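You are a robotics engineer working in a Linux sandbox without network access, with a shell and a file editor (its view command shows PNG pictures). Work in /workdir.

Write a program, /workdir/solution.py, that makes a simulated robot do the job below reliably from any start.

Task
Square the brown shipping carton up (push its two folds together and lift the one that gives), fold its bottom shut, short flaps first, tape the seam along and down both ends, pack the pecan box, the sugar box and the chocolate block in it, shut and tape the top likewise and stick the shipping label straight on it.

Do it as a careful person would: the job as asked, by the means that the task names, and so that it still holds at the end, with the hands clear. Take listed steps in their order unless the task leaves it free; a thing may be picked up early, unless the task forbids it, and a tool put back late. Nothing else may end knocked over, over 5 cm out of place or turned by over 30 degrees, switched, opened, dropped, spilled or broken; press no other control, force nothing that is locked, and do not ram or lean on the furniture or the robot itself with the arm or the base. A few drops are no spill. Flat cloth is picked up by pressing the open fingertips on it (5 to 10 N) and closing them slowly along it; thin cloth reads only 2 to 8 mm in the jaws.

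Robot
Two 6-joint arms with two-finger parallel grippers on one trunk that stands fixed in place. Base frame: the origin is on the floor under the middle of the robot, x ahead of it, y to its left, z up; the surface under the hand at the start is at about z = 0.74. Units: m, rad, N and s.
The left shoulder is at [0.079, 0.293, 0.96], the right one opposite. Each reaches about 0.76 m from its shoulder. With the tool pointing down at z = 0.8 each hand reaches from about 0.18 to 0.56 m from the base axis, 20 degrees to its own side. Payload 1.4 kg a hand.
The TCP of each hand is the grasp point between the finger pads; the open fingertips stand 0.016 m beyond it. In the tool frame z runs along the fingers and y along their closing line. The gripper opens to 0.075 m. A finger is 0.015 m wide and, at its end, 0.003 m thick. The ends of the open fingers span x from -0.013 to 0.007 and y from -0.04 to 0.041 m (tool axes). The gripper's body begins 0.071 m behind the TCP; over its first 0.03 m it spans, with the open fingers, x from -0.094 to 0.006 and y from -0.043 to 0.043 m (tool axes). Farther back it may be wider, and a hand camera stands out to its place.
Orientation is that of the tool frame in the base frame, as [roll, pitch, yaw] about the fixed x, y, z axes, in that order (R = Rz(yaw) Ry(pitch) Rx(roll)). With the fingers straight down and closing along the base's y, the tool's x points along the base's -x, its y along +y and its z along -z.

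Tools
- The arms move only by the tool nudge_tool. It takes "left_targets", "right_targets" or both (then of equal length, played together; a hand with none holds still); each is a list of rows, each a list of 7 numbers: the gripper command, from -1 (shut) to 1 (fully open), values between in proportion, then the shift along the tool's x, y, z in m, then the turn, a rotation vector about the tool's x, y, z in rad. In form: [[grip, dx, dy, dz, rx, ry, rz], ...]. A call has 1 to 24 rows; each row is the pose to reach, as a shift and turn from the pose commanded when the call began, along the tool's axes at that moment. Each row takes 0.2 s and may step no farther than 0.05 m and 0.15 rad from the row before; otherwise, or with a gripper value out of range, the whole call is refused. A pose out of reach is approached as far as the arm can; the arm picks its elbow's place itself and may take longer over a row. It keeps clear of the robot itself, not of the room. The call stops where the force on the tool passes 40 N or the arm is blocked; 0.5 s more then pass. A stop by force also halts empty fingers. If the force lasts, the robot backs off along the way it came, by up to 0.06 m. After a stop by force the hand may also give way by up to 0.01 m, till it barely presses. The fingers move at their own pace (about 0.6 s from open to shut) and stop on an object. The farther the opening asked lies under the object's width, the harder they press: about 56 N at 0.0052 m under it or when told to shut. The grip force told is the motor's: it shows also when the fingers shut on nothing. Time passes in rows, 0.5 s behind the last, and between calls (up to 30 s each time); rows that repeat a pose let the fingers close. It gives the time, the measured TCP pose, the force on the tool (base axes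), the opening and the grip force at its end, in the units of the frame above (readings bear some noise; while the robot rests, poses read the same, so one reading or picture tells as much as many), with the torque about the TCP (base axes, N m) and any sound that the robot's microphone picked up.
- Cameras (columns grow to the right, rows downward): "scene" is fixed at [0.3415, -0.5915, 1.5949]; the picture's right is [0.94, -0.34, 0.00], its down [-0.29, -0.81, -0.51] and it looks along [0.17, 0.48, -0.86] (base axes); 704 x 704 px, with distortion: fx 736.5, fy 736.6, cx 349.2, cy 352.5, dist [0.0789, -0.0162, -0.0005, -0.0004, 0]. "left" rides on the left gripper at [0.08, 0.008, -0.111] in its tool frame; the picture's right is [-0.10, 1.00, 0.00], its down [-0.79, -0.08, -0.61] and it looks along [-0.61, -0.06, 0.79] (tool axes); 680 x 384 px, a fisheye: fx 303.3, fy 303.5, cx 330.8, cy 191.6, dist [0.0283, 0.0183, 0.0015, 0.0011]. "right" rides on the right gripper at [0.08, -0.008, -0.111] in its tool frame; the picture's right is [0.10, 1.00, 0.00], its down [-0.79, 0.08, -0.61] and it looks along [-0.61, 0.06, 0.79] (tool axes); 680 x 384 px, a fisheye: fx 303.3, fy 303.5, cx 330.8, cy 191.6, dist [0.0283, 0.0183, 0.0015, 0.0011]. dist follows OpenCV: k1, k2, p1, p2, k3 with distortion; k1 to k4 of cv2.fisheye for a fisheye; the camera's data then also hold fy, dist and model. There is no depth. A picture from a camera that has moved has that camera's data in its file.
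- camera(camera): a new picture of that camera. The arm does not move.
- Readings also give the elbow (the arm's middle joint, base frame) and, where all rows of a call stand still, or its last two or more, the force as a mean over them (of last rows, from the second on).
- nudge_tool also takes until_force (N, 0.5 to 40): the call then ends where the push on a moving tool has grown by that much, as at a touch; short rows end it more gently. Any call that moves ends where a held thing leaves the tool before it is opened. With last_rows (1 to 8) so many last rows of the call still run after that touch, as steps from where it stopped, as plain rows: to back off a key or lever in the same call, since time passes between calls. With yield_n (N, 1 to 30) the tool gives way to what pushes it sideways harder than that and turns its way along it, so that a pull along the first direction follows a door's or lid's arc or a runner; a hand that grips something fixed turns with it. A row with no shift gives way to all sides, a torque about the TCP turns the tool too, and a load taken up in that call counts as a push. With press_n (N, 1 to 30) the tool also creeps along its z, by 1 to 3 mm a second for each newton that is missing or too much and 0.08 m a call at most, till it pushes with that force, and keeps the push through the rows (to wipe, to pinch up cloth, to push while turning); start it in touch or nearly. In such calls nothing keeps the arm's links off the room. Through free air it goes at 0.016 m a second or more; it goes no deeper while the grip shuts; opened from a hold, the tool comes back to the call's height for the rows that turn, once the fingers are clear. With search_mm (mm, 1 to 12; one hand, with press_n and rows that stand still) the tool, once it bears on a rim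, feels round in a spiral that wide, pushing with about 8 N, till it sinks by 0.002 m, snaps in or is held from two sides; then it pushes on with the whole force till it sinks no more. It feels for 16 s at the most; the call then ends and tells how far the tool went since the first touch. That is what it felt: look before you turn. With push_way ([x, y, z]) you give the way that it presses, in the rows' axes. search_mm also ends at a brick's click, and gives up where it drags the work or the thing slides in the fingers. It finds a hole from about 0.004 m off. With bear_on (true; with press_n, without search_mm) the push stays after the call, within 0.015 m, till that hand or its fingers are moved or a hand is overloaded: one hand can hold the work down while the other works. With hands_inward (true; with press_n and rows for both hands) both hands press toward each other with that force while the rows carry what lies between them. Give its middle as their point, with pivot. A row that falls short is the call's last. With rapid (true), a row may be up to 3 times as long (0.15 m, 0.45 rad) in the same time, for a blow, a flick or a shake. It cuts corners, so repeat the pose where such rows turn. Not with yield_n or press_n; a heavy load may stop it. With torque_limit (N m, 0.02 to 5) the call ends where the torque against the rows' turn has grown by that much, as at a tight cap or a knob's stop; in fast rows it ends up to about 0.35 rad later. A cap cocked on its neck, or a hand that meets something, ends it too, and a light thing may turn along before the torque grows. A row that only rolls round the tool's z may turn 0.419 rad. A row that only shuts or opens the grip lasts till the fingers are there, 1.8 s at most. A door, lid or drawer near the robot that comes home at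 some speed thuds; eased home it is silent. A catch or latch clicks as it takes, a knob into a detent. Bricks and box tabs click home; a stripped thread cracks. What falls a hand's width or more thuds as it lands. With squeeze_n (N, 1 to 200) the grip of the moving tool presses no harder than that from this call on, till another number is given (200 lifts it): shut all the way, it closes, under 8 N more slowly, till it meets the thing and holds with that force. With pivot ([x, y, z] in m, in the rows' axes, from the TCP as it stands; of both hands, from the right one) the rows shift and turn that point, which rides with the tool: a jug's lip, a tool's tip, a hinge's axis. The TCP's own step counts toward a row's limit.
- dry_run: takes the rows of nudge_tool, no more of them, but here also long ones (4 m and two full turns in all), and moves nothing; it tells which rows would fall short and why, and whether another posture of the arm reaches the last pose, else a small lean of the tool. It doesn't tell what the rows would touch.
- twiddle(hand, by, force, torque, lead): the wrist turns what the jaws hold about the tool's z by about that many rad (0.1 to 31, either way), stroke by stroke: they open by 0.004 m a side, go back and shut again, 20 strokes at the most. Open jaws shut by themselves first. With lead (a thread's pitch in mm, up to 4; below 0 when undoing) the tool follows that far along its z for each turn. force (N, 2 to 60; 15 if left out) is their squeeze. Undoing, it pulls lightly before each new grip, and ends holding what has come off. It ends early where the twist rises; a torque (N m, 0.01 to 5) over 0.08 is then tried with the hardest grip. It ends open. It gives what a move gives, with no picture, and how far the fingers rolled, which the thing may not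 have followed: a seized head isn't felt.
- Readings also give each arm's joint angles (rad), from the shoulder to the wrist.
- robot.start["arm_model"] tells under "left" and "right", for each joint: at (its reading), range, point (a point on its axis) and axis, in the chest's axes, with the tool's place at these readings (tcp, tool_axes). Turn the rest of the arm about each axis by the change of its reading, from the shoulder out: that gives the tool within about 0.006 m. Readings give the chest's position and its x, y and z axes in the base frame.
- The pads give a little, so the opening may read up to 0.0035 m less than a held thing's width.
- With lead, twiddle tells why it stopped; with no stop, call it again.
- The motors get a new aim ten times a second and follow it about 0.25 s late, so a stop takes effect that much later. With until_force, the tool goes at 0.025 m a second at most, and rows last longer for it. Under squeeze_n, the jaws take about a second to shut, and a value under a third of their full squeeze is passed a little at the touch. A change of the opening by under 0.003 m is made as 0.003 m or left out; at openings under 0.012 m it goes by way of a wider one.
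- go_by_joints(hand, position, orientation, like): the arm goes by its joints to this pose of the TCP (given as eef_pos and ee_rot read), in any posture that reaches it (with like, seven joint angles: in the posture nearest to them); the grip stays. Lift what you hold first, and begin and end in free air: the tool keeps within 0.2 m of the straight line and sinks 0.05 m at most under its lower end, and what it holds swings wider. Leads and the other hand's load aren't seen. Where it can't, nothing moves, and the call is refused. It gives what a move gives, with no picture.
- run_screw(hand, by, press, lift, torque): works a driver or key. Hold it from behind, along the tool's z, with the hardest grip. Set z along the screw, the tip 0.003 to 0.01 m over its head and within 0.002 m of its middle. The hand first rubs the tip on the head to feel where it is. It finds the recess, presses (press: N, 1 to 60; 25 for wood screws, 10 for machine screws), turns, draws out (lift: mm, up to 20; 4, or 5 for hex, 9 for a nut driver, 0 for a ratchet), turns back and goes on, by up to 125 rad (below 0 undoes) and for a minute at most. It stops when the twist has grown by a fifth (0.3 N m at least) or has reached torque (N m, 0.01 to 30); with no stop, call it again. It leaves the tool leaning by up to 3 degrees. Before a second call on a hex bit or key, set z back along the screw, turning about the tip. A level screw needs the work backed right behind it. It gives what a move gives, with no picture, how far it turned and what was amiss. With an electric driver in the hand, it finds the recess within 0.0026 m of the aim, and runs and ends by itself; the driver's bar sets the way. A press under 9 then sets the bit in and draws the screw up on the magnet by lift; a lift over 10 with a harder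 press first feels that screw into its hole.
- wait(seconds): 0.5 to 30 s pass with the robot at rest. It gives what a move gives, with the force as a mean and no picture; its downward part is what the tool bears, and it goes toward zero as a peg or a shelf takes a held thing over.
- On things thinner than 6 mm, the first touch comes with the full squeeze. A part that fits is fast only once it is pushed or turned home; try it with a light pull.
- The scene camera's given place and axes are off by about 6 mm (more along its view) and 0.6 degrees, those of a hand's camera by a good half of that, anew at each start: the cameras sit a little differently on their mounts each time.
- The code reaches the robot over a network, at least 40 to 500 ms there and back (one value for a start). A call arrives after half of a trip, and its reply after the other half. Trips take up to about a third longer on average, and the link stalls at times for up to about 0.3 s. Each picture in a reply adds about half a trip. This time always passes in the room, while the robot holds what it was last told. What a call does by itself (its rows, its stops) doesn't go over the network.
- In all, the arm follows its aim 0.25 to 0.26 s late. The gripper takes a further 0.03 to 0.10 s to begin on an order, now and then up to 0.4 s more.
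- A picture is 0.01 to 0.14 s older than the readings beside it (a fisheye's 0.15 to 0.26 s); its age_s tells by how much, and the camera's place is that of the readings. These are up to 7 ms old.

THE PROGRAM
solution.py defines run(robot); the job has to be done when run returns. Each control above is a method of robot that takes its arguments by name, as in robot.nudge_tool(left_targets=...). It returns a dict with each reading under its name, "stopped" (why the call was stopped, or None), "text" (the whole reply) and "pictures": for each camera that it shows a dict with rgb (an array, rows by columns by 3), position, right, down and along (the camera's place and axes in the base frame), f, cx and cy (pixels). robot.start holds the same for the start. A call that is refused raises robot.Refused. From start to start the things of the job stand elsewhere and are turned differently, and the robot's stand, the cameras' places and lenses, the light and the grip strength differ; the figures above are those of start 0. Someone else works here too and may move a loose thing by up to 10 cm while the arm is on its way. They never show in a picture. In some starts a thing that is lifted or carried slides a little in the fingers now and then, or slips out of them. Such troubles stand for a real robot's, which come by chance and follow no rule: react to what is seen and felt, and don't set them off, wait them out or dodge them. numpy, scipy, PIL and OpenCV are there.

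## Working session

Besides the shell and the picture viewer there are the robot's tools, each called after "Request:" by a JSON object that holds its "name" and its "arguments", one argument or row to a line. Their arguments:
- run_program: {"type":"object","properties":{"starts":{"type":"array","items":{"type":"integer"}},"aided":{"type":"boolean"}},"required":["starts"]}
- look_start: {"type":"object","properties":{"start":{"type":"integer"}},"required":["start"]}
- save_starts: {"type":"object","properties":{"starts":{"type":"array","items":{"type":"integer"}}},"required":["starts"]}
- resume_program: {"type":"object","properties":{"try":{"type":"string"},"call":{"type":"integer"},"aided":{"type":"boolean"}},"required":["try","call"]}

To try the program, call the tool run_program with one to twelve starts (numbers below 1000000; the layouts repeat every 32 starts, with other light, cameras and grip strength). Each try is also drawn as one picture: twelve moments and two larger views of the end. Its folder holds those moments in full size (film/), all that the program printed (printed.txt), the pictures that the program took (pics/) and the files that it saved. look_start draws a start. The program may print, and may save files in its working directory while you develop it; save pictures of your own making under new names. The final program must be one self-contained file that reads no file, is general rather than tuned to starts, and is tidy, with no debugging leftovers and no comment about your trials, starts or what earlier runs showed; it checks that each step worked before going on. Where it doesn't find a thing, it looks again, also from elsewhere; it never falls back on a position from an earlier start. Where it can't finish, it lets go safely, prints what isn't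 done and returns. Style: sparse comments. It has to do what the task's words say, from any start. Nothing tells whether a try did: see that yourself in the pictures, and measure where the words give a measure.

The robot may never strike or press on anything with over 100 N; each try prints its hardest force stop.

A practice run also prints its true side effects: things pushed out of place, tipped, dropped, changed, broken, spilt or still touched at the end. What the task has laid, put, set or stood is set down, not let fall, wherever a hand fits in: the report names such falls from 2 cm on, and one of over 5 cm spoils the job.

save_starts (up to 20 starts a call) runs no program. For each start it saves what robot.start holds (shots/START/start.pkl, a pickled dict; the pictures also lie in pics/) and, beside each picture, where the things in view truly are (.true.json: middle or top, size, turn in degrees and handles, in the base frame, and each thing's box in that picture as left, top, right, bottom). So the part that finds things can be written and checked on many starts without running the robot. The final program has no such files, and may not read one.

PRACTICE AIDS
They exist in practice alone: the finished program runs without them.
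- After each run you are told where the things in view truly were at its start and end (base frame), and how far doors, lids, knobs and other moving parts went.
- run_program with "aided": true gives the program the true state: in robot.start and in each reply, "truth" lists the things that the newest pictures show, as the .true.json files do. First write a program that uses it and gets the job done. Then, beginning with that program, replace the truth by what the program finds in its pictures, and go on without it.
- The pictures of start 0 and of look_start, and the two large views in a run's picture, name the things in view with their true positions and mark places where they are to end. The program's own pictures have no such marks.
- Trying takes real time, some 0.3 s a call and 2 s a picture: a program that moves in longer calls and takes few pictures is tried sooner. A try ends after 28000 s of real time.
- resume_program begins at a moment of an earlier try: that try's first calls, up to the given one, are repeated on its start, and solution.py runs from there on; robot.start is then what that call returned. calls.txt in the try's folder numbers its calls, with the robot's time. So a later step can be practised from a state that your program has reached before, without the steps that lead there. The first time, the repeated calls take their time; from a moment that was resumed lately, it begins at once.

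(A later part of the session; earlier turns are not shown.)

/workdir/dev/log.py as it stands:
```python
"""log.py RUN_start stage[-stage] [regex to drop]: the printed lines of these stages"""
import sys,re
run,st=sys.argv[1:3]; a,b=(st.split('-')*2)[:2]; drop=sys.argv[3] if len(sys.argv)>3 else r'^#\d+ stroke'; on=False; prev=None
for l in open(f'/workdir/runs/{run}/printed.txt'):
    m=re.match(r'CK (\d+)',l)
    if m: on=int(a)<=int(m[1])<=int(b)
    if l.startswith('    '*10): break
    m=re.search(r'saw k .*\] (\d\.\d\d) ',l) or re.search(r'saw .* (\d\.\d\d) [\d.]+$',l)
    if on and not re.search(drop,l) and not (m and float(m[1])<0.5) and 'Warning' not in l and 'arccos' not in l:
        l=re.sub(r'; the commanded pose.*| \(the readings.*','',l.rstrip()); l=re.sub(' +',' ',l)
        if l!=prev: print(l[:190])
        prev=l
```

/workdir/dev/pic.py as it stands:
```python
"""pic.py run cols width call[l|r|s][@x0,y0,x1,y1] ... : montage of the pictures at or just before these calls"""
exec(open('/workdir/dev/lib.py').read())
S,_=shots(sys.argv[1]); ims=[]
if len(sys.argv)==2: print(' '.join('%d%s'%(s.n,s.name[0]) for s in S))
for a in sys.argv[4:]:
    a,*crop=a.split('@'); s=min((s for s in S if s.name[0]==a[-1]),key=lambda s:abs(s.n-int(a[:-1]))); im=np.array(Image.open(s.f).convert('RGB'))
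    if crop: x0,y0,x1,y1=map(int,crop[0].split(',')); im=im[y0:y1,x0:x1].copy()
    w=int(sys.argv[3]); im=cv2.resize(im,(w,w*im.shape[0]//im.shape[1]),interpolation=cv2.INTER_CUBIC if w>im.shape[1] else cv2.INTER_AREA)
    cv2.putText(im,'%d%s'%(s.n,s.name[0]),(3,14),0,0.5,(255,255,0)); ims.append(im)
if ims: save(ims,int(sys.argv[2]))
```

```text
truly, at the end (base frame, m): brown shipping carton middle [0.444, -0.11, 0.797], turned 155.0 degrees; shipping label middle [0.433, -0.046, 0.855], turned -117.0 degrees; red tape gun middle [0.609, -0.434, 0.769], turned -14.0 degrees; brown shipping carton right top flap middle [0.412, -0.003, 0.849], turned to 89.7 degrees (shut 90.0, open 0.0); brown shipping carton right wall middle [0.374, 0.013, 0.797], turned to 87.6 degrees (shut 90.0, open 0.0); brown shipping carton back top flap middle [0.49, 0.004, 0.853], turned to 89.7 degrees (shut 90.0, open 0.0); brown shipping carton back wall middle [0.507, 0.041, 0.797], turned to 92.4 degrees (shut 90.0, open 0.0); brown shipping carton right bottom flap middle [0.412, -0.003, 0.745], turned to 89.7 degrees (shut 90.0, open 0.0); brown shipping carton front top flap middle [0.461, -0.073, 0.853], turned to 89.9 degrees (shut 90.0, open 0.0); label feeder middle [0.615, 0.238, 0.777], turned -60.0 degrees; brown shipping carton left top flap middle [0.54, -0.066, 0.849], turned to 90.7 degrees (shut 90.0, open 0.0); brown shipping carton left wall middle [0.577, -0.082, 0.797], turned to 87.6 degrees (shut 90.0, open 0.0)
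truly, parts that move: brown shipping carton back bottom flap turns from 90 (shut) to 0 (open) degrees: 0 at the start, -18 to 90.3 on the way, 90 at the end; brown shipping carton left bottom flap turns from 90 (shut) to 0 (open) degrees: 0 at the start, 0 to 150.9 on the way, 89.7 at the end; brown shipping carton back wall turns from 90 (shut) to 0 (open) degrees: 178 at the start, 45 to 178 on the way, 92.4 at the end; brown shipping carton front bottom flap turns from 90 (shut) to 0 (open) degrees: 0 at the start, -1.1 to 90.3 on the way, 90 at the end; brown shipping carton left wall turns from 90 (shut) to 0 (open) degrees: 2 at the start, 2 to 135 on the way, 87.6 at the end; brown shipping carton back top flap turns from 90 (shut) to 0 (open) degrees: 0 at the start, -0.8 to 90.3 on the way, 89.7 at the end; brown shipping carton front top flap turns from 90 (shut) to 0 (open) degrees: 0 at the start, -3.3 to 90.3 on the way, 89.9 at the end; brown shipping carton left top flap turns from 90 (shut) to 0 (open) degrees: 0 at the start, -0.8 to 149.8 on the way, 90.7 at the end
 False, False] 0.021 9
#879 saw tape gu (518 -460 62) e 0.78 0.8
#883 gripped tape gun 0.0218 l(327 204 984) F[0 0 0] f[0 0 0] r(502 -527 755) F[ 0  0 -1] f[ 0 -1  1]
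#891 lie [  0.642  -0.436 -13.624  -0.266  -0.657] 93.821
#891 saw tape gu (611 -441 -13) e 0.82 2.7
                                                                                                                                                                                                                                                                                                                                                                                                                                                                                                                                                                                                                                                                                                                                                                                                                                                                                                                                                                                                                                                                                                                                                                                                                                                                                                                                                                                                                                                                                                                                                                                                                                                                                                                                                                                                                                                                        
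 26
FAIL stick the label on: the label has not come onto the carton
OFF l 26
OFF l 26
FAIL stick the label on: the label has not come onto the carton
OFF l 25
OFF l 25
FAIL stick the label on: the label has not come onto the carton
OFF l 30
OFF l 31
FAIL stick the label on: the label has not come onto the carton
OFF l 32
OFF l 32
FAIL stick the label on: the label has not come onto the carton
[12]
calls 891 time 1346 real 3450

start 80: the program ran to its end; ended at 1186 s after 622 calls; force stops 0; side effects: none; picture: runs/103_start80/film.png
truly, at the start (base frame, m): pecan box middle [0.513, 0.363, 0.762], turned 93.0 degrees; brown shipping carton inside top [0.475, 0.1, 0.823], turned -90.0 degrees; sugar box middle [0.415, -0.25, 0.762], turned -92.0 degrees; chocolate block middle [0.426, 0.354, 0.753], turned 83.0 degrees; shipping label middle [0.618, 0.31, 0.815], turned -90.0 degrees; brown shipping carton back bottom flap middle [0.429, -0.06, 0.751], turned to 0.0 degrees (shut 90.0, open 0.0); brown shipping carton right bottom flap middle [0.433, -0.09, 0.745], turned to -0.0 degrees (shut 90.0, open 0.0); brown shipping carton left bottom flap middle [0.433, 0.13, 0.748], turned to 0.0 degrees (shut 90.0, open 0.0); brown shipping carton front bottom flap middle [0.429, 0.1, 0.742], turned to 0.0 degrees (shut 90.0, open 0.0); brown shipping carton back wall middle [0.525, -0.06, 0.751], turned to 178.0 degrees (shut 90.0, open 0.0); brown shipping carton left wall middle [0.525, 0.13, 0.748], turned to 2.0 degrees (shut 90.0, open 0.0); brown shipping carton right wall middle [0.525, -0.09, 0.745], turned to 2.0 degrees (shut 90.0, open 0.0); label feeder middle [0.644, 0.31, 0.777], turned -90.0 degrees; brown shipping carton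 left top flap middle [0.617, 0.13, 0.748], turned to 0.0 degrees (shut 90.0, open 0.0); brown shipping carton back top flap middle [0.621, -0.06, 0.751], turned to 0.0 degrees (shut 90.0, open 0.0); brown shipping carton front top flap middle [0.621, 0.1, 0.742], turned to 0.0 degrees (shut 90.0, open 0.0)
truly, at the end (base frame, m): brown shipping carton middle [0.407, -0.082, 0.797], turned 150.0 degrees; shipping label middle [0.428, -0.047, 0.855], turned -119.0 degrees; brown shipping carton right top flap middle [0.384, 0.028, 0.849], turned to 89.8 degrees (shut 90.0, open 0.0); red tape gun middle [0.585, -0.318, 0.769], turned 10.0 degrees; brown shipping carton right wall middle [0.348, 0.046, 0.797], turned to 87.6 degrees (shut 90.0, open 0.0); brown shipping carton back top flap middle [0.462, 0.028, 0.853], turned to 90.0 degrees (shut 90.0, open 0.0); brown shipping carton back wall middle [0.482, 0.064, 0.797], turned to 92.4 degrees (shut 90.0, open 0.0); brown shipping carton front top flap middle [0.427, -0.046, 0.853], turned to 90.1 degrees (shut 90.0, open 0.0); brown shipping carton left top flap middle [0.506, -0.046, 0.849], turned to 90.2 degrees (shut 90.0, open 0.0); brown shipping carton front bottom flap middle [0.427, -0.046, 0.742], turned to 90.0 degrees (shut 90.0, open 0.0); brown shipping carton left wall middle [0.542, -0.064, 0.797], turned to 87.6 degrees (shut 90.0, open 0.0); label feeder middle [0.644, 0.31, 0.777], turned -90.0 degrees
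truly, parts that move: brown shipping carton back bottom flap turns from 90 (shut) to 0 (open) degrees: 0 at the start, -19.4 to 90.3 on the way, 90 at the end; brown shipping carton right bottom flap turns from 90 (shut) to 0 (open) degrees: -0 at the start, -0 to 145.5 on the way, 89.7 at the end; brown shipping carton left bottom flap turns from 90 (shut) to 0 (open) degrees: 0 at the start, 0 to 152.9 on the way, 89.7 at the end; brown shipping carton front bottom flap turns from 90 (shut) to 0 (open) degrees: 0 at the start, -1.5 to 90.4 on the way, 90 at the end; brown shipping carton back wall turns from 90 (shut) to 0 (open) degrees: 178 at the start, 45 to 178 on the way, 92.4 at the end; brown shipping carton left wall turns from 90 (shut) to 0 (open) degrees: 2 at the start, 2 to 135 on the way, 87.6 at the end; brown shipping carton right wall turns from 90 (shut) to 0 (open) degrees: 2 at the start, 2 to 135 on the way, 87.6 at the end; brown shipping carton left top flap turns from 90 (shut) to 0 (open) degrees: 0 at the start, -2.3 to 148.8 on the way, 90.2 at the end
False, False, False] 0.037 9
#611 saw tape gu (539 -316 74) e 0.75 0.8
#614 gripped tape gun 0.0218 l(333 200 983) F[0 0 1] f[0 0 0] r(538 -385 757) F[ 0  0 -1] f[ 2 -1  1]
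#622 lie [ 0.619 -0.294 11.244 -0.082  1.023] 71.636
#622 saw tape gu (594 -309 11) e 0.83 1.5
                                                                                                                                                                                                                                                                                                                                                                                                                                                                                                                                                                                                                                                                                                                                                                                                                                                                                                                                                                                                                                                                                                                                                                                                                                                                                                                                                                                                                                                                                                                                                                                                                                                                                                                                                                                                                                                                                                                                                                                                                                                                                                                                                                                                                                  
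[0]
[1]
[2]
[3]
[4]
[5]
[6]
[7]
[8]
[9]
[10]
[11]
[12]
calls 622 time 1185 real 3131

start 81: the program ran to its end; ended at 1157 s after 633 calls; force stops 0; side effects: none; picture: runs/103_start81/film.png
truly, at the start (base frame, m): brown shipping carton middle [0.48, -0.054, 0.742], turned -100.0 degrees; pecan box middle [0.491, 0.196, 0.762], turned -67.0 degrees; brown shipping carton inside top [0.431, -0.046, 0.823], turned -100.0 degrees; sugar box middle [0.366, -0.37, 0.762], turned -79.0 degrees; chocolate block middle [0.354, 0.227, 0.753], turned 33.0 degrees; shipping label middle [0.62, 0.229, 0.815], turned -95.0 degrees; brown shipping carton back bottom flap middle [0.358, -0.195, 0.751], turned to 0.0 degrees (shut 90.0, open 0.0); brown shipping carton front bottom flap middle [0.385, -0.038, 0.742], turned to 0.0 degrees (shut 90.0, open 0.0); brown shipping carton left bottom flap middle [0.394, -0.009, 0.748], turned to 0.0 degrees (shut 90.0, open 0.0); brown shipping carton back wall middle [0.453, -0.212, 0.751], turned to 178.0 degrees (shut 90.0, open 0.0); brown shipping carton left wall middle [0.485, -0.024, 0.748], turned to 2.0 degrees (shut 90.0, open 0.0); brown shipping carton back top flap middle [0.548, -0.228, 0.751], turned to 0.0 degrees (shut 90.0, open 0.0); brown shipping carton front top flap middle [0.575, -0.07, 0.742], turned to 0.0 degrees (shut 90.0, open 0.0); brown shipping carton left top flap middle [0.576, -0.04, 0.748], turned to 0.0 degrees (shut 90.0, open 0.0); label feeder middle [0.646, 0.227, 0.777], turned -95.0 degrees; red tape gun middle [0.574, -0.389, 0.769], turned 0.0 degrees
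truly, at the end (base frame, m): brown shipping carton middle [0.407, -0.069, 0.797], turned 154.0 degrees; shipping label middle [0.423, -0.03, 0.855], turned -116.0 degrees; red tape gun middle [0.569, -0.387, 0.769], turned 1.0 degrees; brown shipping carton right top flap middle [0.378, 0.038, 0.849], turned to 89.8 degrees (shut 90.0, open 0.0); brown shipping carton right wall middle [0.341, 0.055, 0.797], turned to 87.6 degrees (shut 90.0, open 0.0); brown shipping carton back top flap middle [0.456, 0.043, 0.853], turned to 90.0 degrees (shut 90.0, open 0.0); brown shipping carton back wall middle [0.475, 0.08, 0.797], turned to 92.4 degrees (shut 90.0, open 0.0); brown shipping carton front top flap middle [0.426, -0.033, 0.853], turned to 90.1 degrees (shut 90.0, open 0.0); brown shipping carton back bottom flap middle [0.456, 0.043, 0.742], turned to 90.0 degrees (shut 90.0, open 0.0); brown shipping carton left top flap middle [0.504, -0.028, 0.848], turned to 91.7 degrees (shut 90.0, open 0.0); brown shipping carton left wall middle [0.541, -0.045, 0.797], turned to 87.6 degrees (shut 90.0, open 0.0); label feeder middle [0.646, 0.227, 0.777], turned -95.0 degrees
truly, parts that move: brown shipping carton back bottom flap turns from 90 (shut) to 0 (open) degrees: 0 at the start, -17.7 to 90.3 on the way, 90 at the end; brown shipping carton front bottom flap turns from 90 (shut) to 0 (open) degrees: 0 at the start, -1 to 90.4 on the way, 90 at the end; brown shipping carton left bottom flap turns from 90 (shut) to 0 (open) degrees: 0 at the start, 0 to 152.4 on the way, 89.7 at the end; brown shipping carton back wall turns from 90 (shut) to 0 (open) degrees: 178 at the start, 45 to 178 on the way, 92.4 at the end; brown shipping carton left wall turns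 from 90 (shut) to 0 (open) degrees: 2 at the start, 2 to 135 on the way, 87.6 at the end; brown shipping carton back top flap turns from 90 (shut) to 0 (open) degrees: 0 at the start, -1.2 to 90.3 on the way, 90 at the end; brown shipping carton front top flap turns from 90 (shut) to 0 (open) degrees: 0 at the start, -3.5 to 90.3 on the way, 90.1 at the end; brown shipping carton left top flap turns from 90 (shut) to 0 (open) degrees: 0 at the start, -1.3 to 151 on the way, 91.7 at the end
lse, False, False] 0.041 9
#621 saw tape gu (514 -420 60) e 0.79 0.8
#625 gripped tape gun 0.0218 l(323 202 983) F[0 0 0] f[ 0  0 -1] r(496 -486 755) F[ 0  0 -1] f[ 1 -1  0]
#633 lie [ 0.6   -0.389  0.578  0.201 -0.203] 71.343
#633 saw tape gu (571 -400 0) e 0.76 1.7
                                                                                                                                                                                                                                                                                                                                                                                                                                                                                                                                                                                                                                                                                                                                                                                                                                                                                                                                                                                                                                                                                                                                                                                                                                                                                                                                                                                                                                                                                                                                                                                                                                                                                                    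                                                                                                                                                                                                                                                                                                                                                                                                                                                                          
[0]
[1]
FAIL square the carton up: the carton is not square
[2]
[3]
[4]
[5]
[6]
[7]
[8]
[9]
[10]
[11]
[12]
calls 633 time 1156 real 3010

start 82: the program ran to its end; ended at 851 s after 443 calls; force stops 0; side effects: kit tape gun is still touched; picture: runs/103_start82/film.png
truly, at the start (base frame, m): brown shipping carton middle [0.486, 0.114, 0.742], turned -81.0 degrees; pecan box middle [0.493, 0.371, 0.762], turned -100.0 degrees; brown shipping carton inside top [0.437, 0.106, 0.823], turned -81.0 degrees; sugar box middle [0.36, -0.228, 0.762], turned -84.0 degrees; chocolate block middle [0.372, 0.381, 0.753], turned 146.0 degrees; shipping label middle [0.592, 0.346, 0.815], turned -86.0 degrees; brown shipping carton back bottom flap middle [0.417, -0.059, 0.751], turned to 0.0 degrees (shut 90.0, open 0.0); brown shipping carton right bottom flap middle [0.426, -0.089, 0.745], turned to -0.0 degrees (shut 90.0, open 0.0); brown shipping carton front bottom flap middle [0.391, 0.098, 0.742], turned to 0.0 degrees (shut 90.0, open 0.0); brown shipping carton left bottom flap middle [0.39, 0.129, 0.748], turned to 0.0 degrees (shut 90.0, open 0.0); brown shipping carton back wall middle [0.512, -0.044, 0.751], turned to 178.0 degrees (shut 90.0, open 0.0); brown shipping carton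 right wall middle [0.517, -0.074, 0.745], turned to 2.0 degrees (shut 90.0, open 0.0); brown shipping carton left wall middle [0.481, 0.144, 0.748], turned to 2.0 degrees (shut 90.0, open 0.0); brown shipping carton back top flap middle [0.607, -0.028, 0.751], turned to 0.0 degrees (shut 90.0, open 0.0); brown shipping carton right top flap middle [0.608, -0.059, 0.745], turned to -0.0 degrees (shut 90.0, open 0.0); brown shipping carton front top flap middle [0.581, 0.13, 0.742], turned to 0.0 degrees (shut 90.0, open 0.0)
truly, at the end (base frame, m): brown shipping carton middle [0.477, -0.016, 0.876], turned 0.0 degrees; pecan box middle [0.493, 0.371, 0.762], turned -100.0 degrees; brown shipping carton inside top [0.477, 0.065, 0.926], turned 0.0 degrees; sugar box middle [0.354, -0.228, 0.762], turned -82.0 degrees; chocolate block middle [0.372, 0.381, 0.753], turned 146.0 degrees; shipping label middle [0.592, 0.346, 0.815], turned -86.0 degrees; red tape gun middle [0.583, -0.131, 1.035], turned -164.0 degrees; brown shipping carton front bottom flap middle [0.477, 0.016, 0.957], turned to 53.1 degrees (shut 90.0, open 0.0); brown shipping carton right bottom flap middle [0.551, 0.067, 0.929], turned to 89.2 degrees (shut 90.0, open 0.0); brown shipping carton back bottom flap middle [0.483, 0.115, 0.957], turned to 53.0 degrees (shut 90.0, open 0.0); brown shipping carton left bottom flap middle [0.409, 0.064, 0.928], turned to 90.5 degrees (shut 90.0, open 0.0); brown shipping carton left wall middle [0.368, 0.065, 0.876], turned to 87.6 degrees (shut 90.0, open 0.0); brown shipping carton back wall middle [0.483, 0.147, 0.876], turned to 92.4 degrees (shut 90.0, open 0.0); brown shipping carton front top flap middle [0.477, -0.016, 0.78], turned to 0.1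 degrees (shut 90.0, open 0.0); brown shipping carton left top flap middle [0.368, 0.065, 0.784], turned to 0.0 degrees (shut 90.0, open 0.0); brown shipping carton back top flap middle [0.483, 0.146, 0.78], turned to 1.6 degrees (shut 90.0, open 0.0)
truly, parts that move: brown shipping carton back bottom flap turns from 90 (shut) to 0 (open) degrees: 0 at the start, -16.7 to 90.3 on the way, 53 at the end; brown shipping carton right bottom flap turns from 90 (shut) to 0 (open) degrees: -0 at the start, -0 to 145.8 on the way, 89.2 at the end; brown shipping carton front bottom flap turns from 90 (shut) to 0 (open) degrees: 0 at the start, -0.6 to 90.4 on the way, 53.1 at the end; brown shipping carton left bottom flap turns from 90 (shut) to 0 (open) degrees: 0 at the start, 0 to 148.2 on the way, 90.5 at the end; brown shipping carton back wall turns from 90 (shut) to 0 (open) degrees: 178 at the start, 45 to 178 on the way, 92.4 at the end; brown shipping carton right wall turns from 90 (shut) to 0 (open) degrees: 2 at the start, 2 to 135 on the way, 87.6 at the end; brown shipping carton left wall turns from 90 (shut) to 0 (open) degrees: 2 at the start, 2 to 135 on the way, 87.6 at the end; brown shipping carton back top flap turns from 90 (shut) to 0 (open) degrees: 0 at the start, 0 to 6.7 on the way, 1.6 at the end
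 0.9
#440 gripped tape gun 0.0217 l(289 249 1101) F[0 0 0] f[0 0 0] r(554 -372 757) F[ 0  0 -1] f[ 0 -1  1]
#440 way 9 [ 0.561 -0.364  0.82 ] [ 0.534 -0.357  0.833] [ 0.542 -0.269  0.956]
the right hand has no free way to [0.57 0.06 1.18]
#442 take_gun:1855 travel:890
                                                                                                                                                                                                                                                                                                                                                                                                                                                                                                                                                                                                                                                                                                                                                                                                                                                                                                                                                                                                                                                                                                                                                                                                                                                                                                                                                                                                                                                                                                                                                                                                                                                                                                                                                                                                                                                                        
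he held thing left the tool; the commanded pose is now the measured one
FAIL gun: the right hand has no free way to [0.57 0.06 1.18]
SLIP #396 3.2s r(536 -352 843)
FAIL gun: stopped in row 13 (right hand): the held thing left the tool; the commanded pose is now the measured one
FAIL gun: the right hand has no free way to [0.57 0.06 1.18]
FAIL gun: the right hand has no free way to [0.57 0.06 1.18]
calls 443 time 850 real 2019

start 83: the program ran to its end; ended at 1509 s after 914 calls; force stops 1, the hardest at 40 N; side effects: kit tape gun is still touched; picture: runs/103_start83/film.png
truly, at the start (base frame, m): brown shipping carton middle [0.413, -0.019, 0.742], turned -81.0 degrees; pecan box middle [0.305, 0.321, 0.762], turned 175.0 degrees; brown shipping carton inside top [0.364, -0.027, 0.823], turned -81.0 degrees; sugar box middle [0.26, -0.221, 0.762], turned 91.0 degrees; chocolate block middle [0.365, 0.206, 0.753], turned -107.0 degrees; shipping label middle [0.458, 0.232, 0.815], turned -89.0 degrees; brown shipping carton front bottom flap middle [0.318, -0.034, 0.742], turned to 0.0 degrees (shut 90.0, open 0.0); brown shipping carton back bottom flap middle [0.343, -0.192, 0.751], turned to 0.0 degrees (shut 90.0, open 0.0); brown shipping carton left bottom flap middle [0.317, -0.004, 0.748], turned to 0.0 degrees (shut 90.0, open 0.0); brown shipping carton back wall middle [0.438, -0.177, 0.751], turned to 178.0 degrees (shut 90.0, open 0.0); brown shipping carton left wall middle [0.408, 0.011, 0.748], turned to 2.0 degrees (shut 90.0, open 0.0); label feeder middle [0.484, 0.233, 0.777], turned -89.0 degrees; brown shipping carton left top flap middle [0.5, 0.025, 0.748], turned to 0.0 degrees (shut 90.0, open 0.0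); brown shipping carton front top flap middle [0.508, -0.004, 0.742], turned to 0.0 degrees (shut 90.0, open 0.0); brown shipping carton back top flap middle [0.533, -0.162, 0.751], turned to 0.0 degrees (shut 90.0, open 0.0)
truly, at the end (base frame, m): brown shipping carton middle [0.428, -0.079, 0.797], turned 153.0 degrees; shipping label middle [0.458, 0.232, 0.815], turned -89.0 degrees; red tape gun middle [0.558, -0.304, 0.767], turned 128.0 degrees; brown shipping carton right top flap middle [0.399, 0.028, 0.849], turned to 90.0 degrees (shut 90.0, open 0.0); brown shipping carton back top flap middle [0.481, 0.04, 0.877], turned to 53.2 degrees (shut 90.0, open 0.0); brown shipping carton right wall middle [0.362, 0.045, 0.797], turned to 87.6 degrees (shut 90.0, open 0.0); brown shipping carton left top flap middle [0.525, -0.038, 0.849], turned to 90.5 degrees (shut 90.0, open 0.0); label feeder middle [0.484, 0.233, 0.777], turned -89.0 degrees; brown shipping carton front top flap middle [0.442, -0.05, 0.877], turned to 53.3 degrees (shut 90.0, open 0.0); brown shipping carton back wall middle [0.495, 0.07, 0.797], turned to 92.4 degrees (shut 90.0, open 0.0); leaflet middle [0.804, -0.104, 0.873], turned -89.0 degrees; brown shipping carton back bottom flap middle [0.477, 0.033, 0.742], turned to 90.0 degrees (shut 90.0, open 0.0)
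truly, parts that move: brown shipping carton front bottom flap turns from 90 (shut) to 0 (open) degrees: 0 at the start, -1.5 to 90.4 on the way, 90 at the end; brown shipping carton back bottom flap turns from 90 (shut) to 0 (open) degrees: 0 at the start, -20.2 to 90.3 on the way, 90 at the end; brown shipping carton left bottom flap turns from 90 (shut) to 0 (open) degrees: 0 at the start, 0 to 146.1 on the way, 89.7 at the end; brown shipping carton back wall turns from 90 (shut) to 0 (open) degrees: 178 at the start, 45 to 178 on the way, 92.4 at the end; brown shipping carton left wall turns from 90 (shut) to 0 (open) degrees: 2 at the start, 2 to 135 on the way, 87.6 at the end; brown shipping carton left top flap turns from 90 (shut) to 0 (open) degrees: 0 at the start, -1.1 to 149 on the way, 90.5 at the end; brown shipping carton front top flap turns from 90 (shut) to 0 (open) degrees: 0 at the start, -1.4 to 90.3 on the way, 53.3 at the end; brown shipping carton back top flap turns from 90 (shut) to 0 (open) degrees: 0 at the start, -1.1 to 90.3 on the way, 53.2 at the end
is now the measured one
stopped in row 1 (right hand): the force on the tool passed its limit at 40 N (the readings are from after the stop); the commanded pose is now the measured one
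#913 find_gun:1817 right_gun:1805 close_in:1699 jaws:845 go:842 move:2413 move:839
                                                                                                                                                                                                                                                                                                                                                                                                                                                                                                                                                                                                                                                                                                                                                                                                                                                                                                                                                                                                                                                                                                                                                                                                                                                                                                                                                                                                                                                                                                                                                                                                                                                                                                                                                                                                                                                                        
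FF r 34
OFF r 34
FAIL gun: row 1 (row 1: joint 4 at its end (1 is at the shoulder); short by 0.008 m and 0.0 rad)
OFF r 35
OFF r 1
FAIL handling: the tape gun cannot be laid flat
FAIL shut and tape the top: the tape does not cover the seam
FAIL gun: stopped in row 1 (right hand): the force on the tool passed its limit at 40 N (the readings are from after the stop); the commanded pose is now the me
calls 914 time 1508 real 3694

start 84: the program ran to its end; ended at 1026 s after 650 calls; force stops 1, the hardest at 40 N; side effects: none; picture: runs/103_start84/film.png
truly, at the start (base frame, m): brown shipping carton middle [0.447, 0.063, 0.742], turned -79.0 degrees; pecan box middle [0.419, 0.355, 0.762], turned -71.0 degrees; brown shipping carton inside top [0.398, 0.054, 0.823], turned -79.0 degrees; sugar box middle [0.3, -0.252, 0.762], turned 114.0 degrees; chocolate block middle [0.293, 0.263, 0.753], turned -1.0 degrees; shipping label middle [0.549, 0.333, 0.815], turned -123.0 degrees; brown shipping carton back bottom flap middle [0.382, -0.112, 0.751], turned to 0.0 degrees (shut 90.0, open 0.0); brown shipping carton front bottom flap middle [0.352, 0.045, 0.742], turned to 0.0 degrees (shut 90.0, open 0.0); brown shipping carton left bottom flap middle [0.351, 0.075, 0.748], turned to 0.0 degrees (shut 90.0, open 0.0); brown shipping carton right bottom flap middle [0.391, -0.141, 0.745], turned to -0.0 degrees (shut 90.0, open 0.0); brown shipping carton back wall middle [0.477, -0.094, 0.751], turned to 178.0 degrees (shut 90.0, open 0.0); brown shipping carton left wall middle [0.442, 0.093, 0.748], turned to 2.0 degrees (shut 90.0, open 0.0); brown shipping carton right wall middle [0.482, -0.124, 0.745], turned to 2.0 degrees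 (shut 90.0, open 0.0); brown shipping carton back top flap middle [0.571, -0.076, 0.751], turned to 0.0 degrees (shut 90.0, open 0.0); brown shipping carton front top flap middle [0.542, 0.081, 0.742], turned to 0.0 degrees (shut 90.0, open 0.0); brown shipping carton left top flap middle [0.532, 0.11, 0.748], turned to 0.0 degrees (shut 90.0, open 0.0)
truly, at the end (base frame, m): brown shipping carton middle [0.407, -0.086, 0.797], turned 151.0 degrees; shipping label middle [0.428, -0.051, 0.855], turned -120.0 degrees; red tape gun middle [0.521, -0.3, 0.769], turned -4.0 degrees; brown shipping carton back top flap middle [0.462, 0.024, 0.853], turned to 90.0 degrees (shut 90.0, open 0.0); brown shipping carton back wall middle [0.482, 0.059, 0.797], turned to 92.4 degrees (shut 90.0, open 0.0); brown shipping carton front top flap middle [0.427, -0.051, 0.853], turned to 90.1 degrees (shut 90.0, open 0.0); brown shipping carton back bottom flap middle [0.462, 0.024, 0.742], turned to 90.0 degrees (shut 90.0, open 0.0); brown shipping carton left top flap middle [0.506, -0.05, 0.849], turned to 89.8 degrees (shut 90.0, open 0.0); label feeder middle [0.571, 0.319, 0.777], turned -123.0 degrees; brown shipping carton front bottom flap middle [0.427, -0.051, 0.742], turned to 90.0 degrees (shut 90.0, open 0.0); brown shipping carton left wall middle [0.542, -0.068, 0.797], turned to 87.6 degrees (shut 90.0, open 0.0)
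truly, parts that move: brown shipping carton back bottom flap turns from 90 (shut) to 0 (open) degrees: 0 at the start, -20.1 to 90.3 on the way, 90 at the end; brown shipping carton front bottom flap turns from 90 (shut) to 0 (open) degrees: 0 at the start, -1.5 to 90.4 on the way, 90 at the end; brown shipping carton left bottom flap turns from 90 (shut) to 0 (open) degrees: 0 at the start, 0 to 151.3 on the way, 89.7 at the end; brown shipping carton right bottom flap turns from 90 (shut) to 0 (open) degrees: -0 at the start, -0 to 146.1 on the way, 89.7 at the end; brown shipping carton back wall turns from 90 (shut) to 0 (open) degrees: 178 at the start, 47.5 to 178 on the way, 92.4 at the end; brown shipping carton left wall turns from 90 (shut) to 0 (open) degrees: 2 at the start, 2 to 132.5 on the way, 87.6 at the end; brown shipping carton right wall turns from 90 (shut) to 0 (open) degrees: 2 at the start, 2 to 132.5 on the way, 87.6 at the end; brown shipping carton back top flap turns from 90 (shut) to 0 (open) degrees: 0 at the start, -1.4 to 90.3 on the way, 90 at the end
se, False, False] 0.038 9
#638 saw tape gu (534 -310 75) e 0.80 0.8
#642 gripped tape gun 0.0218 l(331 200 979) F[-1  0  3] f[0 1 0] r(534 -379 757) F[ 0  0 -1] f[-1  0  2]
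#650 lie [ 0.564 -0.281 -2.857 -0.143  0.512] 78.518
#650 saw tape gu (534 -293 -3) e 0.77 2.1
                                                                                                                                                                                                                                                                                                                                                                                                                                                                                                                                                                                                                                                                                                                                                                                                                                                                                                                                                                                                                                                                                                                                                                                                                                                                                                                                                                                                                                                                                                                                                                                                                                                                                                                                                                                                                                                                                                                                                                                                        
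[0]
[1]
FAIL handling: stopped in row 12 (right hand): the force on the tool passed its limit at 40 N (the readings are from after the stop); the commanded pose is now the m
FAIL square the carton up: the carton is not square
[2]
[3]
[4]
[5]
[6]
[7]
[8]
[9]
[10]
[11]
[12]
calls 650 time 1025 real 2925

start 85: the program ran to its end; ended at 990 s after 638 calls; force stops 1, the hardest at 40 N; side effects: none; picture: runs/103_start85/film.png
truly, at the start (base frame, m): brown shipping carton middle [0.513, -0.004, 0.742], turned -122.0 degrees; pecan box middle [0.366, 0.439, 0.762], turned 6.0 degrees; brown shipping carton inside top [0.471, 0.022, 0.823], turned -122.0 degrees; sugar box middle [0.326, -0.291, 0.762], turned -115.0 degrees; chocolate block middle [0.385, 0.226, 0.753], turned 90.0 degrees; shipping label middle [0.617, 0.3, 0.815], turned -85.0 degrees; brown shipping carton back bottom flap middle [0.347, -0.09, 0.751], turned to 0.0 degrees (shut 90.0, open 0.0); brown shipping carton right bottom flap middle [0.335, -0.117, 0.745], turned to -0.0 degrees (shut 90.0, open 0.0); brown shipping carton back wall middle [0.429, -0.14, 0.751], turned to 178.0 degrees (shut 90.0, open 0.0); brown shipping carton front bottom flap middle [0.431, 0.047, 0.742], turned to 0.0 degrees (shut 90.0, open 0.0); brown shipping carton left bottom flap middle [0.45, 0.07, 0.748], turned to 0.0 degrees (shut 90.0, open 0.0); brown shipping carton left wall middle [0.529, 0.022, 0.748], turned to 2.0 degrees (shut 90.0, open 0.0); brown shipping carton back top flap middle [0.511, -0.19, 0.751], turned to 0.0 degrees (shut 90.0, open 0.0); label feeder middle [0.643, 0.302, 0.777], turned -85.0 degrees; brown shipping carton front top flap middle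 [0.595, -0.054, 0.742], turned to 0.0 degrees (shut 90.0, open 0.0); brown shipping carton left top flap middle [0.607, -0.026, 0.748], turned to 0.0 degrees (shut 90.0, open 0.0)
truly, at the end (base frame, m): brown shipping carton middle [0.413, -0.076, 0.797], turned 151.0 degrees; shipping label middle [0.437, -0.034, 0.855], turned -119.0 degrees; brown shipping carton right top flap middle [0.389, 0.033, 0.849], turned to 89.8 degrees (shut 90.0, open 0.0); red tape gun middle [0.562, -0.308, 0.769], turned 6.0 degrees; brown shipping carton right wall middle [0.353, 0.052, 0.797], turned to 87.6 degrees (shut 90.0, open 0.0); brown shipping carton back top flap middle [0.467, 0.034, 0.853], turned to 90.0 degrees (shut 90.0, open 0.0); brown shipping carton back wall middle [0.487, 0.07, 0.797], turned to 92.4 degrees (shut 90.0, open 0.0); brown shipping carton front top flap middle [0.433, -0.04, 0.853], turned to 90.1 degrees (shut 90.0, open 0.0); brown shipping carton back bottom flap middle [0.467, 0.034, 0.742], turned to 90.0 degrees (shut 90.0, open 0.0); brown shipping carton left wall middle [0.548, -0.058, 0.797], turned to 87.6 degrees (shut 90.0, open 0.0); label feeder middle [0.643, 0.302, 0.777], turned -85.0 degrees
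truly, parts that move: brown shipping carton back bottom flap turns from 90 (shut) to 0 (open) degrees: 0 at the start, -18.1 to 90.3 on the way, 90 at the end; brown shipping carton right bottom flap turns from 90 (shut) to 0 (open) degrees: -0 at the start, -0 to 146.3 on the way, 89.7 at the end; brown shipping carton back wall turns from 90 (shut) to 0 (open) degrees: 178 at the start, 45 to 178 on the way, 92.4 at the end; brown shipping carton front bottom flap turns from 90 (shut) to 0 (open) degrees: 0 at the start, -0.8 to 90.4 on the way, 90 at the end; brown shipping carton left bottom flap turns from 90 (shut) to 0 (open) degrees: 0 at the start, 0 to 154.1 on the way, 89.7 at the end; brown shipping carton left wall turns from 90 (shut) to 0 (open) degrees: 2 at the start, 2 to 135 on the way, 87.6 at the end; brown shipping carton back top flap turns from 90 (shut) to 0 (open) degrees: 0 at the start, -1.1 to 90.3 on the way, 90 at the end; brown shipping carton front top flap turns from 90 (shut) to 0 (open) degrees: 0 at the start, -2 to 90.3 on the way, 90.1 at the end
e, False, False] 0.021 9
#626 saw tape gu (583 -321 61) e 0.79 0.8
#630 gripped tape gun 0.0218 l(331 200 980) F[-1  1  3] f[ 0  0 -1] r(566 -386 753) F[ 0 -1 -1] f[-2 -1  1]
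#638 lie [ 0.584 -0.3    4.87  -2.771  1.012] 55.971
#638 saw tape gu (560 -310 7) e 0.85 1.9
                                                                                                                                                                                                                                                                                                                                                                                                                                                                                                                                                                                                                                                                                                                                                                                                                                                                                                                                                                                                                                                                                                                                                                                                                                                                                                                                                                                                                                                                                                                                                                                                                                                                                                                                                                                                                                                                                                                                                                                                        
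[0]
[1]
FAIL handling: stopped in row 16 (right hand): the force on the tool passed its limit at 40 N (the readings are from after the stop); the commanded pose is now the m
FAIL square the carton up: the carton is not square
[2]
[3]
[4]
[5]
[6]
[7]
[8]
[9]
[10]
[11]
[12]
calls 638 time 990 real 2872
```

```bash
cd /workdir; python3 dev/log.py 103_start82 4 'stroke|shoved|off ' | cut -c1-170 | sed 's/  */ /g' | head -60
```

```text
CK 4 call 134 time 277 real 656
#134 seam spot [ 0.45 0. 65. ] [0.05 0.035 0.063 0.034]
#139 saw k (412 -15 11) sk-1 [90 88 1 1] 0.92 3.2 | unseen
#142 lugged l(420 -75 976) F[ 1 0 -1] f[-2 2 0] r(243 -188 1063) F[0 0 0] f[0 0 0]
#150 saw k (447 2 63) sk-1 [90 90 0 0] 0.88 2.7 | unseen
CK 4swivelled call 150 time 300 real 698
#155 saw k (447 2 63) sk-1 [90 90 2 0] 0.86 2.7 | unseen
#187 saw k (453 10 66) sk-1 [90 90 56 55] 0.90 2.6 | unseen
CK 4held call 187 time 371 real 842
#190 lie [ 0.578 -0.29 14.682 -0.552 3.428] 74.114
#190 saw tape gu (553 -305 14) e 0.74 1.8
#190 shift [ 0.553 -0.305 13.999] [ 0.551 -0.317 75. ] [True, False, False, False] 0.077 9
#193 saw tape gu (553 -302 15) e 0.79 1.0
#197 gripped tape gun 0.0217 l(330 206 1063) F[0 0 0] f[0 0 0] r(492 -335 755) F[ 0 0 -1] f[ 0 -1 1]
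#205 lie [ 0.551 -0.286 77.6 -4.867 -3.507] 74.31
#205 saw tape gu (550 -317 75) e 0.88 2.0
#207 saw tape gu (553 -312 75) e 0.90 0.9
#211 gripped tape gun 0.0217 l(329 207 1062) F[0 0 0] f[ 0 -1 -1] r(556 -369 754) F[ 0 0 -1] f[ 1 -1 2]
#211 way 10 [ 0.563 -0.362 0.82 ] [ 0.523 -0.368 0.831] [ 0.54 -0.305 0.93 ] [ 0.576 -0.178 1.202]
SLIP #213 6.9s r(569 -211 1126) time: 418.3
left_eef_pos: [0.3223, 0.2111, 1.0781]
left_ee_rot: [-3.1, 0.529, 2.155]
left_contact_force: [0.9, 0.0, -0.9]
left_torque: [-0.01, 0.03, -0.02]
left_width: 0.0
left_gripper_force: 41.1
left_joint angles: [0.19, -0.127, 0.0, 1.567, 1.344, 1.171, -0.735]
left_elbow: [0.047, 0.3031, 1.2221]
stopped in row 12 (right hand): the held thing left the tool
#213 take_gun:1854 go:842 move:2413 move:837
#219 lie [ 0.602 -0.164 156.698 1.116 -1.413] 80.774
#219 saw tape gu (635 -169 158) e 0.78 2.4
#219 shift [ 0.635 -0.169 157.936] [ 0.543 -0.406 60. ] [False, False, True, False] -0.054 1
#219 drag tape gun [-0.139 -0.019 0. ] -0.023 -0.017
#222 saw tape gu (635 -162 157) e 0.76 0.6
#226 lie [ 0.47 -0.182 156.901 -0.354 -0.732] 59.714
#226 saw tape gu (499 -190 157) e 0.80 1.4
#226 shift [ 0.499 -0.19 157.11 ] [ 0.521 -0.377 75. ] [False, False, False, True] 0.024 9
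#229 saw tape gu (497 -185 158) e 0.87 1.1
#233 gripped tape gun 0.0217 l(329 207 1063) F[0 0 0] f[1 0 0] r(574 -197 757) F[ 0 0 -1] f[1 1 1]
#241 lie [ 0.517 -0.346 77.803 -3.828 -4.362] 77.556
#241 saw tape gu (517 -380 76) e 0.83 2.2
#243 saw tape gu (520 -376 76) e 0.89 0.9
#247 gripped tape gun 0.0217 l(329 207 1063) F[0 0 0] f[ 0 0 -1] r(524 -432 753) F[ 0 0 -1] f[-1 0 0]
#247 way 10 [ 0.529 -0.426 0.818] [ 0.522 -0.367 0.834] [ 0.538 -0.304 0.932] [ 0.575 -0.177 1.201]
#252 in hand [-0. -0.002 0.001 2.151] 0.949 0.236
the carton is not where it was
#263 handling:1127 seal:2020 tape:1967 approach:1118
#275 saw k (468 49 81) sk-1 [90 90 90 90] 0.79 2.6 | unseen
#275 saw k (468 49 82) sk-1 [90 90 55 54] 0.93 2.4 | unseen
#275 taped [ 0 0 0 0 0 0 0 0 0 -4 -4 0 0 0 0 0 0 0 1 0 -4 -4]
shut and tape the bottom: the tape does not cover the seam
#275 work:2346 seal:2027
CK 4held call 282 time 544 real 1216
#285 lie [ 0.521 -0.349 77.707 -4.122 -4.227] 78.511
#285 saw tape gu (521 -380 77) e 0.83 2.3
#288 saw tape gu (525 -374 77) e 0.88 0.9
#293 gripped tape gun 0.0217 l(330 227 1088) F[0 0 0] f[0 0 0] r(530 -430 756) F[ 0 0 -1] f[1 0 0]
#293 way 9 [ 0.534 -0.423 0.819] [ 0.53 -0.359 0.836] [ 0.54 -0.277 0.956]
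#298 in hand [-0.015 0.001 0. -1.571] 0.19 0.168
```

```bash
cd /workdir; python3 dev/log.py 103_start77 10-11 'stroke|shoved' | cut -c1-170 | sed 's/  */ /g' | tail -n +14 | head -50
```

```text
#481 way 10 [ 0.511 -0.505 0.819] [ 0.508 -0.376 0.832] [ 0.534 -0.314 0.9 ] [ 0.563 -0.194 1.123]
#484 off right 38
#486 in hand [-0.003 0. -0.001 2.226] 0.983 0.236
#491 saw k (444 -2 63) sk3 [90 90 57 53] 0.78 1.4 | unseen
#492 spanned l(417 13 854) F[ 1 -1 -15] f[-2 2 16] r(599 -64 1076) F[0 0 4] f[ 0 -1 -4]
#494 sighted [0.009 0.001 0.008] [0.003] 0.909 0.267
#542 saw k (445 -1 63) sk3 [90 90 88 90] 0.92 2.7 | unseen
#542 taped [16 16 17 17 18 17 18 18 19 21 22 16 16 17 17 18 18 18 19 18 21 22]
CK 11 call 542 time 875 real 2567
#545 saw label (589 227 30) e 0.96 1.0
#547 saw label (590 225 30) e 0.81 0.4
#547 nip (30, 0, 1) 0.01
#549 off left 25
#550 off left 26 !
#551 off left 26 !
#553 saw label (583 221 30) e 0.79 0.9
#564 label (0 0) 0.0 0.00 0.9
#570 label (0 0) 0.0 0.00 1.0
stick the label on: the label has not come onto the carton
#570 work:2346 label:2311 check_label:2303
#580 saw label (588 227 30) e 0.94 0.9
#582 saw label (589 225 29) e 0.84 0.4
#582 nip (30, 0, 1) 0.01
#584 off left 26
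#585 off left 26 !
#586 off left 26 !
#588 saw label (582 221 30) e 0.82 0.9
#599 label (0 0) 0.0 0.00 0.9
#605 label (0 0) 0.0 0.00 1.0
stick the label on: the label has not come onto the carton
#605 work:2346 label:2311 check_label:2303
#615 saw label (588 227 30) e 0.94 0.9
#617 saw label (590 226 30) e 0.84 0.4
#617 nip (30, 0, 1) 0.01
#619 off left 26
#620 off left 26 !
#621 off left 26 !
#623 saw label (583 221 30) e 0.82 0.9
#634 label (0 0) 0.0 0.00 0.9
#640 label (0 0) 0.0 0.00 1.0
stick the label on: the label has not come onto the carton
#640 work:2346 label:2311 check_label:2303
#650 saw label (588 228 30) e 0.94 0.9
#652 saw label (590 225 30) e 0.84 0.3
#652 nip (30, 0, 1) 0.01
#654 off left 27
#655 off left 27 !
#656 off left 26 !
#658 saw label (583 221 30) e 0.81 0.9
#669 label (0 0) 0.0 0.00 0.9
```

```bash
cd /workdir; python3 dev/log.py 103_start82 4 'stroke|shoved|off |left_|^stopped|saw tape| lie |gripped' | cut -c1-150 | sed 's/  */ /g' | tail -n +25 | head -40; echo; grep -E "label |FAIL|not done|Not done|straight|off left" runs/103_start77/printed.txt | awk -F'[# ]' '$2>780' | cut -c1-100 | tail -22; grep -v '^#' runs/103_start77/printed.txt | grep -i -E "not done" | cut -c1-200; python3 dev/pic.py 103_start77 3 500 553l 552s 563r 569r 570s 582l
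```

```text
#275 work:2346 seal:2027
CK 4held call 282 time 544 real 1216
#293 way 9 [ 0.534 -0.423 0.819] [ 0.53 -0.359 0.836] [ 0.54 -0.277 0.956]
#298 in hand [-0.015 0.001 0. -1.571] 0.19 0.168
#303 saw k (469 67 90) sk0 [90 90 54 54] 0.85 1.3 | unseen
the carton has been moved
#309 handling:1127 seal:2020 tape:1967 approach:1121
#321 saw k (477 68 90) sk-1 [90 90 90 90] 0.72 2.7 | unseen
#321 saw k (477 65 93) sk-3 [90 90 90 92] 0.59 2.5 | unseen
#321 saw k (477 69 90) sk-1 [90 90 55 53] 0.94 2.7 | unseen
#321 taped [ 1 1 0 0 0 0 0 1 1 -4 -4 0 1 1 0 1 1 0 0 0 -4 -4]
shut and tape the bottom: the tape does not cover the seam
#321 work:2346 seal:2027
CK 4held call 328 time 621 real 1444
#339 way 9 [ 0.548 -0.38 0.819] [ 0.533 -0.357 0.833] [ 0.542 -0.27 0.956]
SLIP #341 6.3s r(562 -200 1006) time: 645.8
#341 take_gun:1854 go:842 move:2413 move:837
#347 shift [ 0.574 -0.146 -157.922] [ 0.551 -0.317 75. ] [False, False, True, False] -0.054 1
#347 drag tape gun [-0.028 -0.011 0. ] 0.021 0.033
#354 shift [ 0.543 -0.156 -157.947] [ 0.551 -0.317 75. ] [False, False, False, True] 0.015 9
#377 way 9 [ 0.562 -0.362 0.82 ] [ 0.533 -0.358 0.832] [ 0.543 -0.27 0.956]
the right hand has no free way to [0.57 0.06 1.18]
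#379 take_gun:1855 travel:890
#395 way 9 [ 0.561 -0.362 0.82 ] [ 0.533 -0.358 0.832] [ 0.543 -0.27 0.956]
SLIP #396 3.2s r(536 -352 843) time: 754.1
#396 take_gun:1854 go:842 move:2413 move:837
#402 shift [ 0.511 -0.314 129.403] [ 0.551 -0.317 75. ] [False, False, True, False] 0.013 9
#424 way 9 [ 0.561 -0.363 0.82 ] [ 0.534 -0.357 0.833] [ 0.542 -0.269 0.956]
the right hand has no free way to [0.57 0.06 1.18]
#426 take_gun:1855 travel:890
#440 way 9 [ 0.561 -0.364 0.82 ] [ 0.534 -0.357 0.833] [ 0.542 -0.269 0.956]
the right hand has no free way to [0.57 0.06 1.18]
#442 take_gun:1855 travel:890

#790 saw label (588 227 30) e 0.95 0.8
#792 saw label (590 225 29) e 0.84 0.4
#794 off left 33
#795 off left 32 !
#796 off left 32 !
#798 saw label (583 221 30) e 0.83 0.9
#809 label (-61 6) -11.1 0.19 0.8 
#815 label (0 0) 0.0 0.00 1.0 
stick the label on: the label has not come onto the carton
#825 saw label (588 227 30) e 0.95 0.9
#827 saw label (590 226 29) e 0.82 0.4
#831 saw label (583 221 30) e 0.83 0.9
#841 label (9 0) -1.0 0.76 0.9 
#844 label (5 11) -0.3 0.76 0.9 
#847 label (-1 5) -0.8 0.77 0.9 
#858 label (5 -7) -1.7 1.00 1.0 
#873 label (5 -7) -1.7 1.00 1.0 
FAIL stick the label on: the label has not come onto the carton
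FAIL stick the label on: the label has not come onto the carton
FAIL stick the label on: the label has not come onto the carton
FAIL stick the label on: the label has not come onto the carton
FAIL stick the label on: the label has not come onto the carton
```

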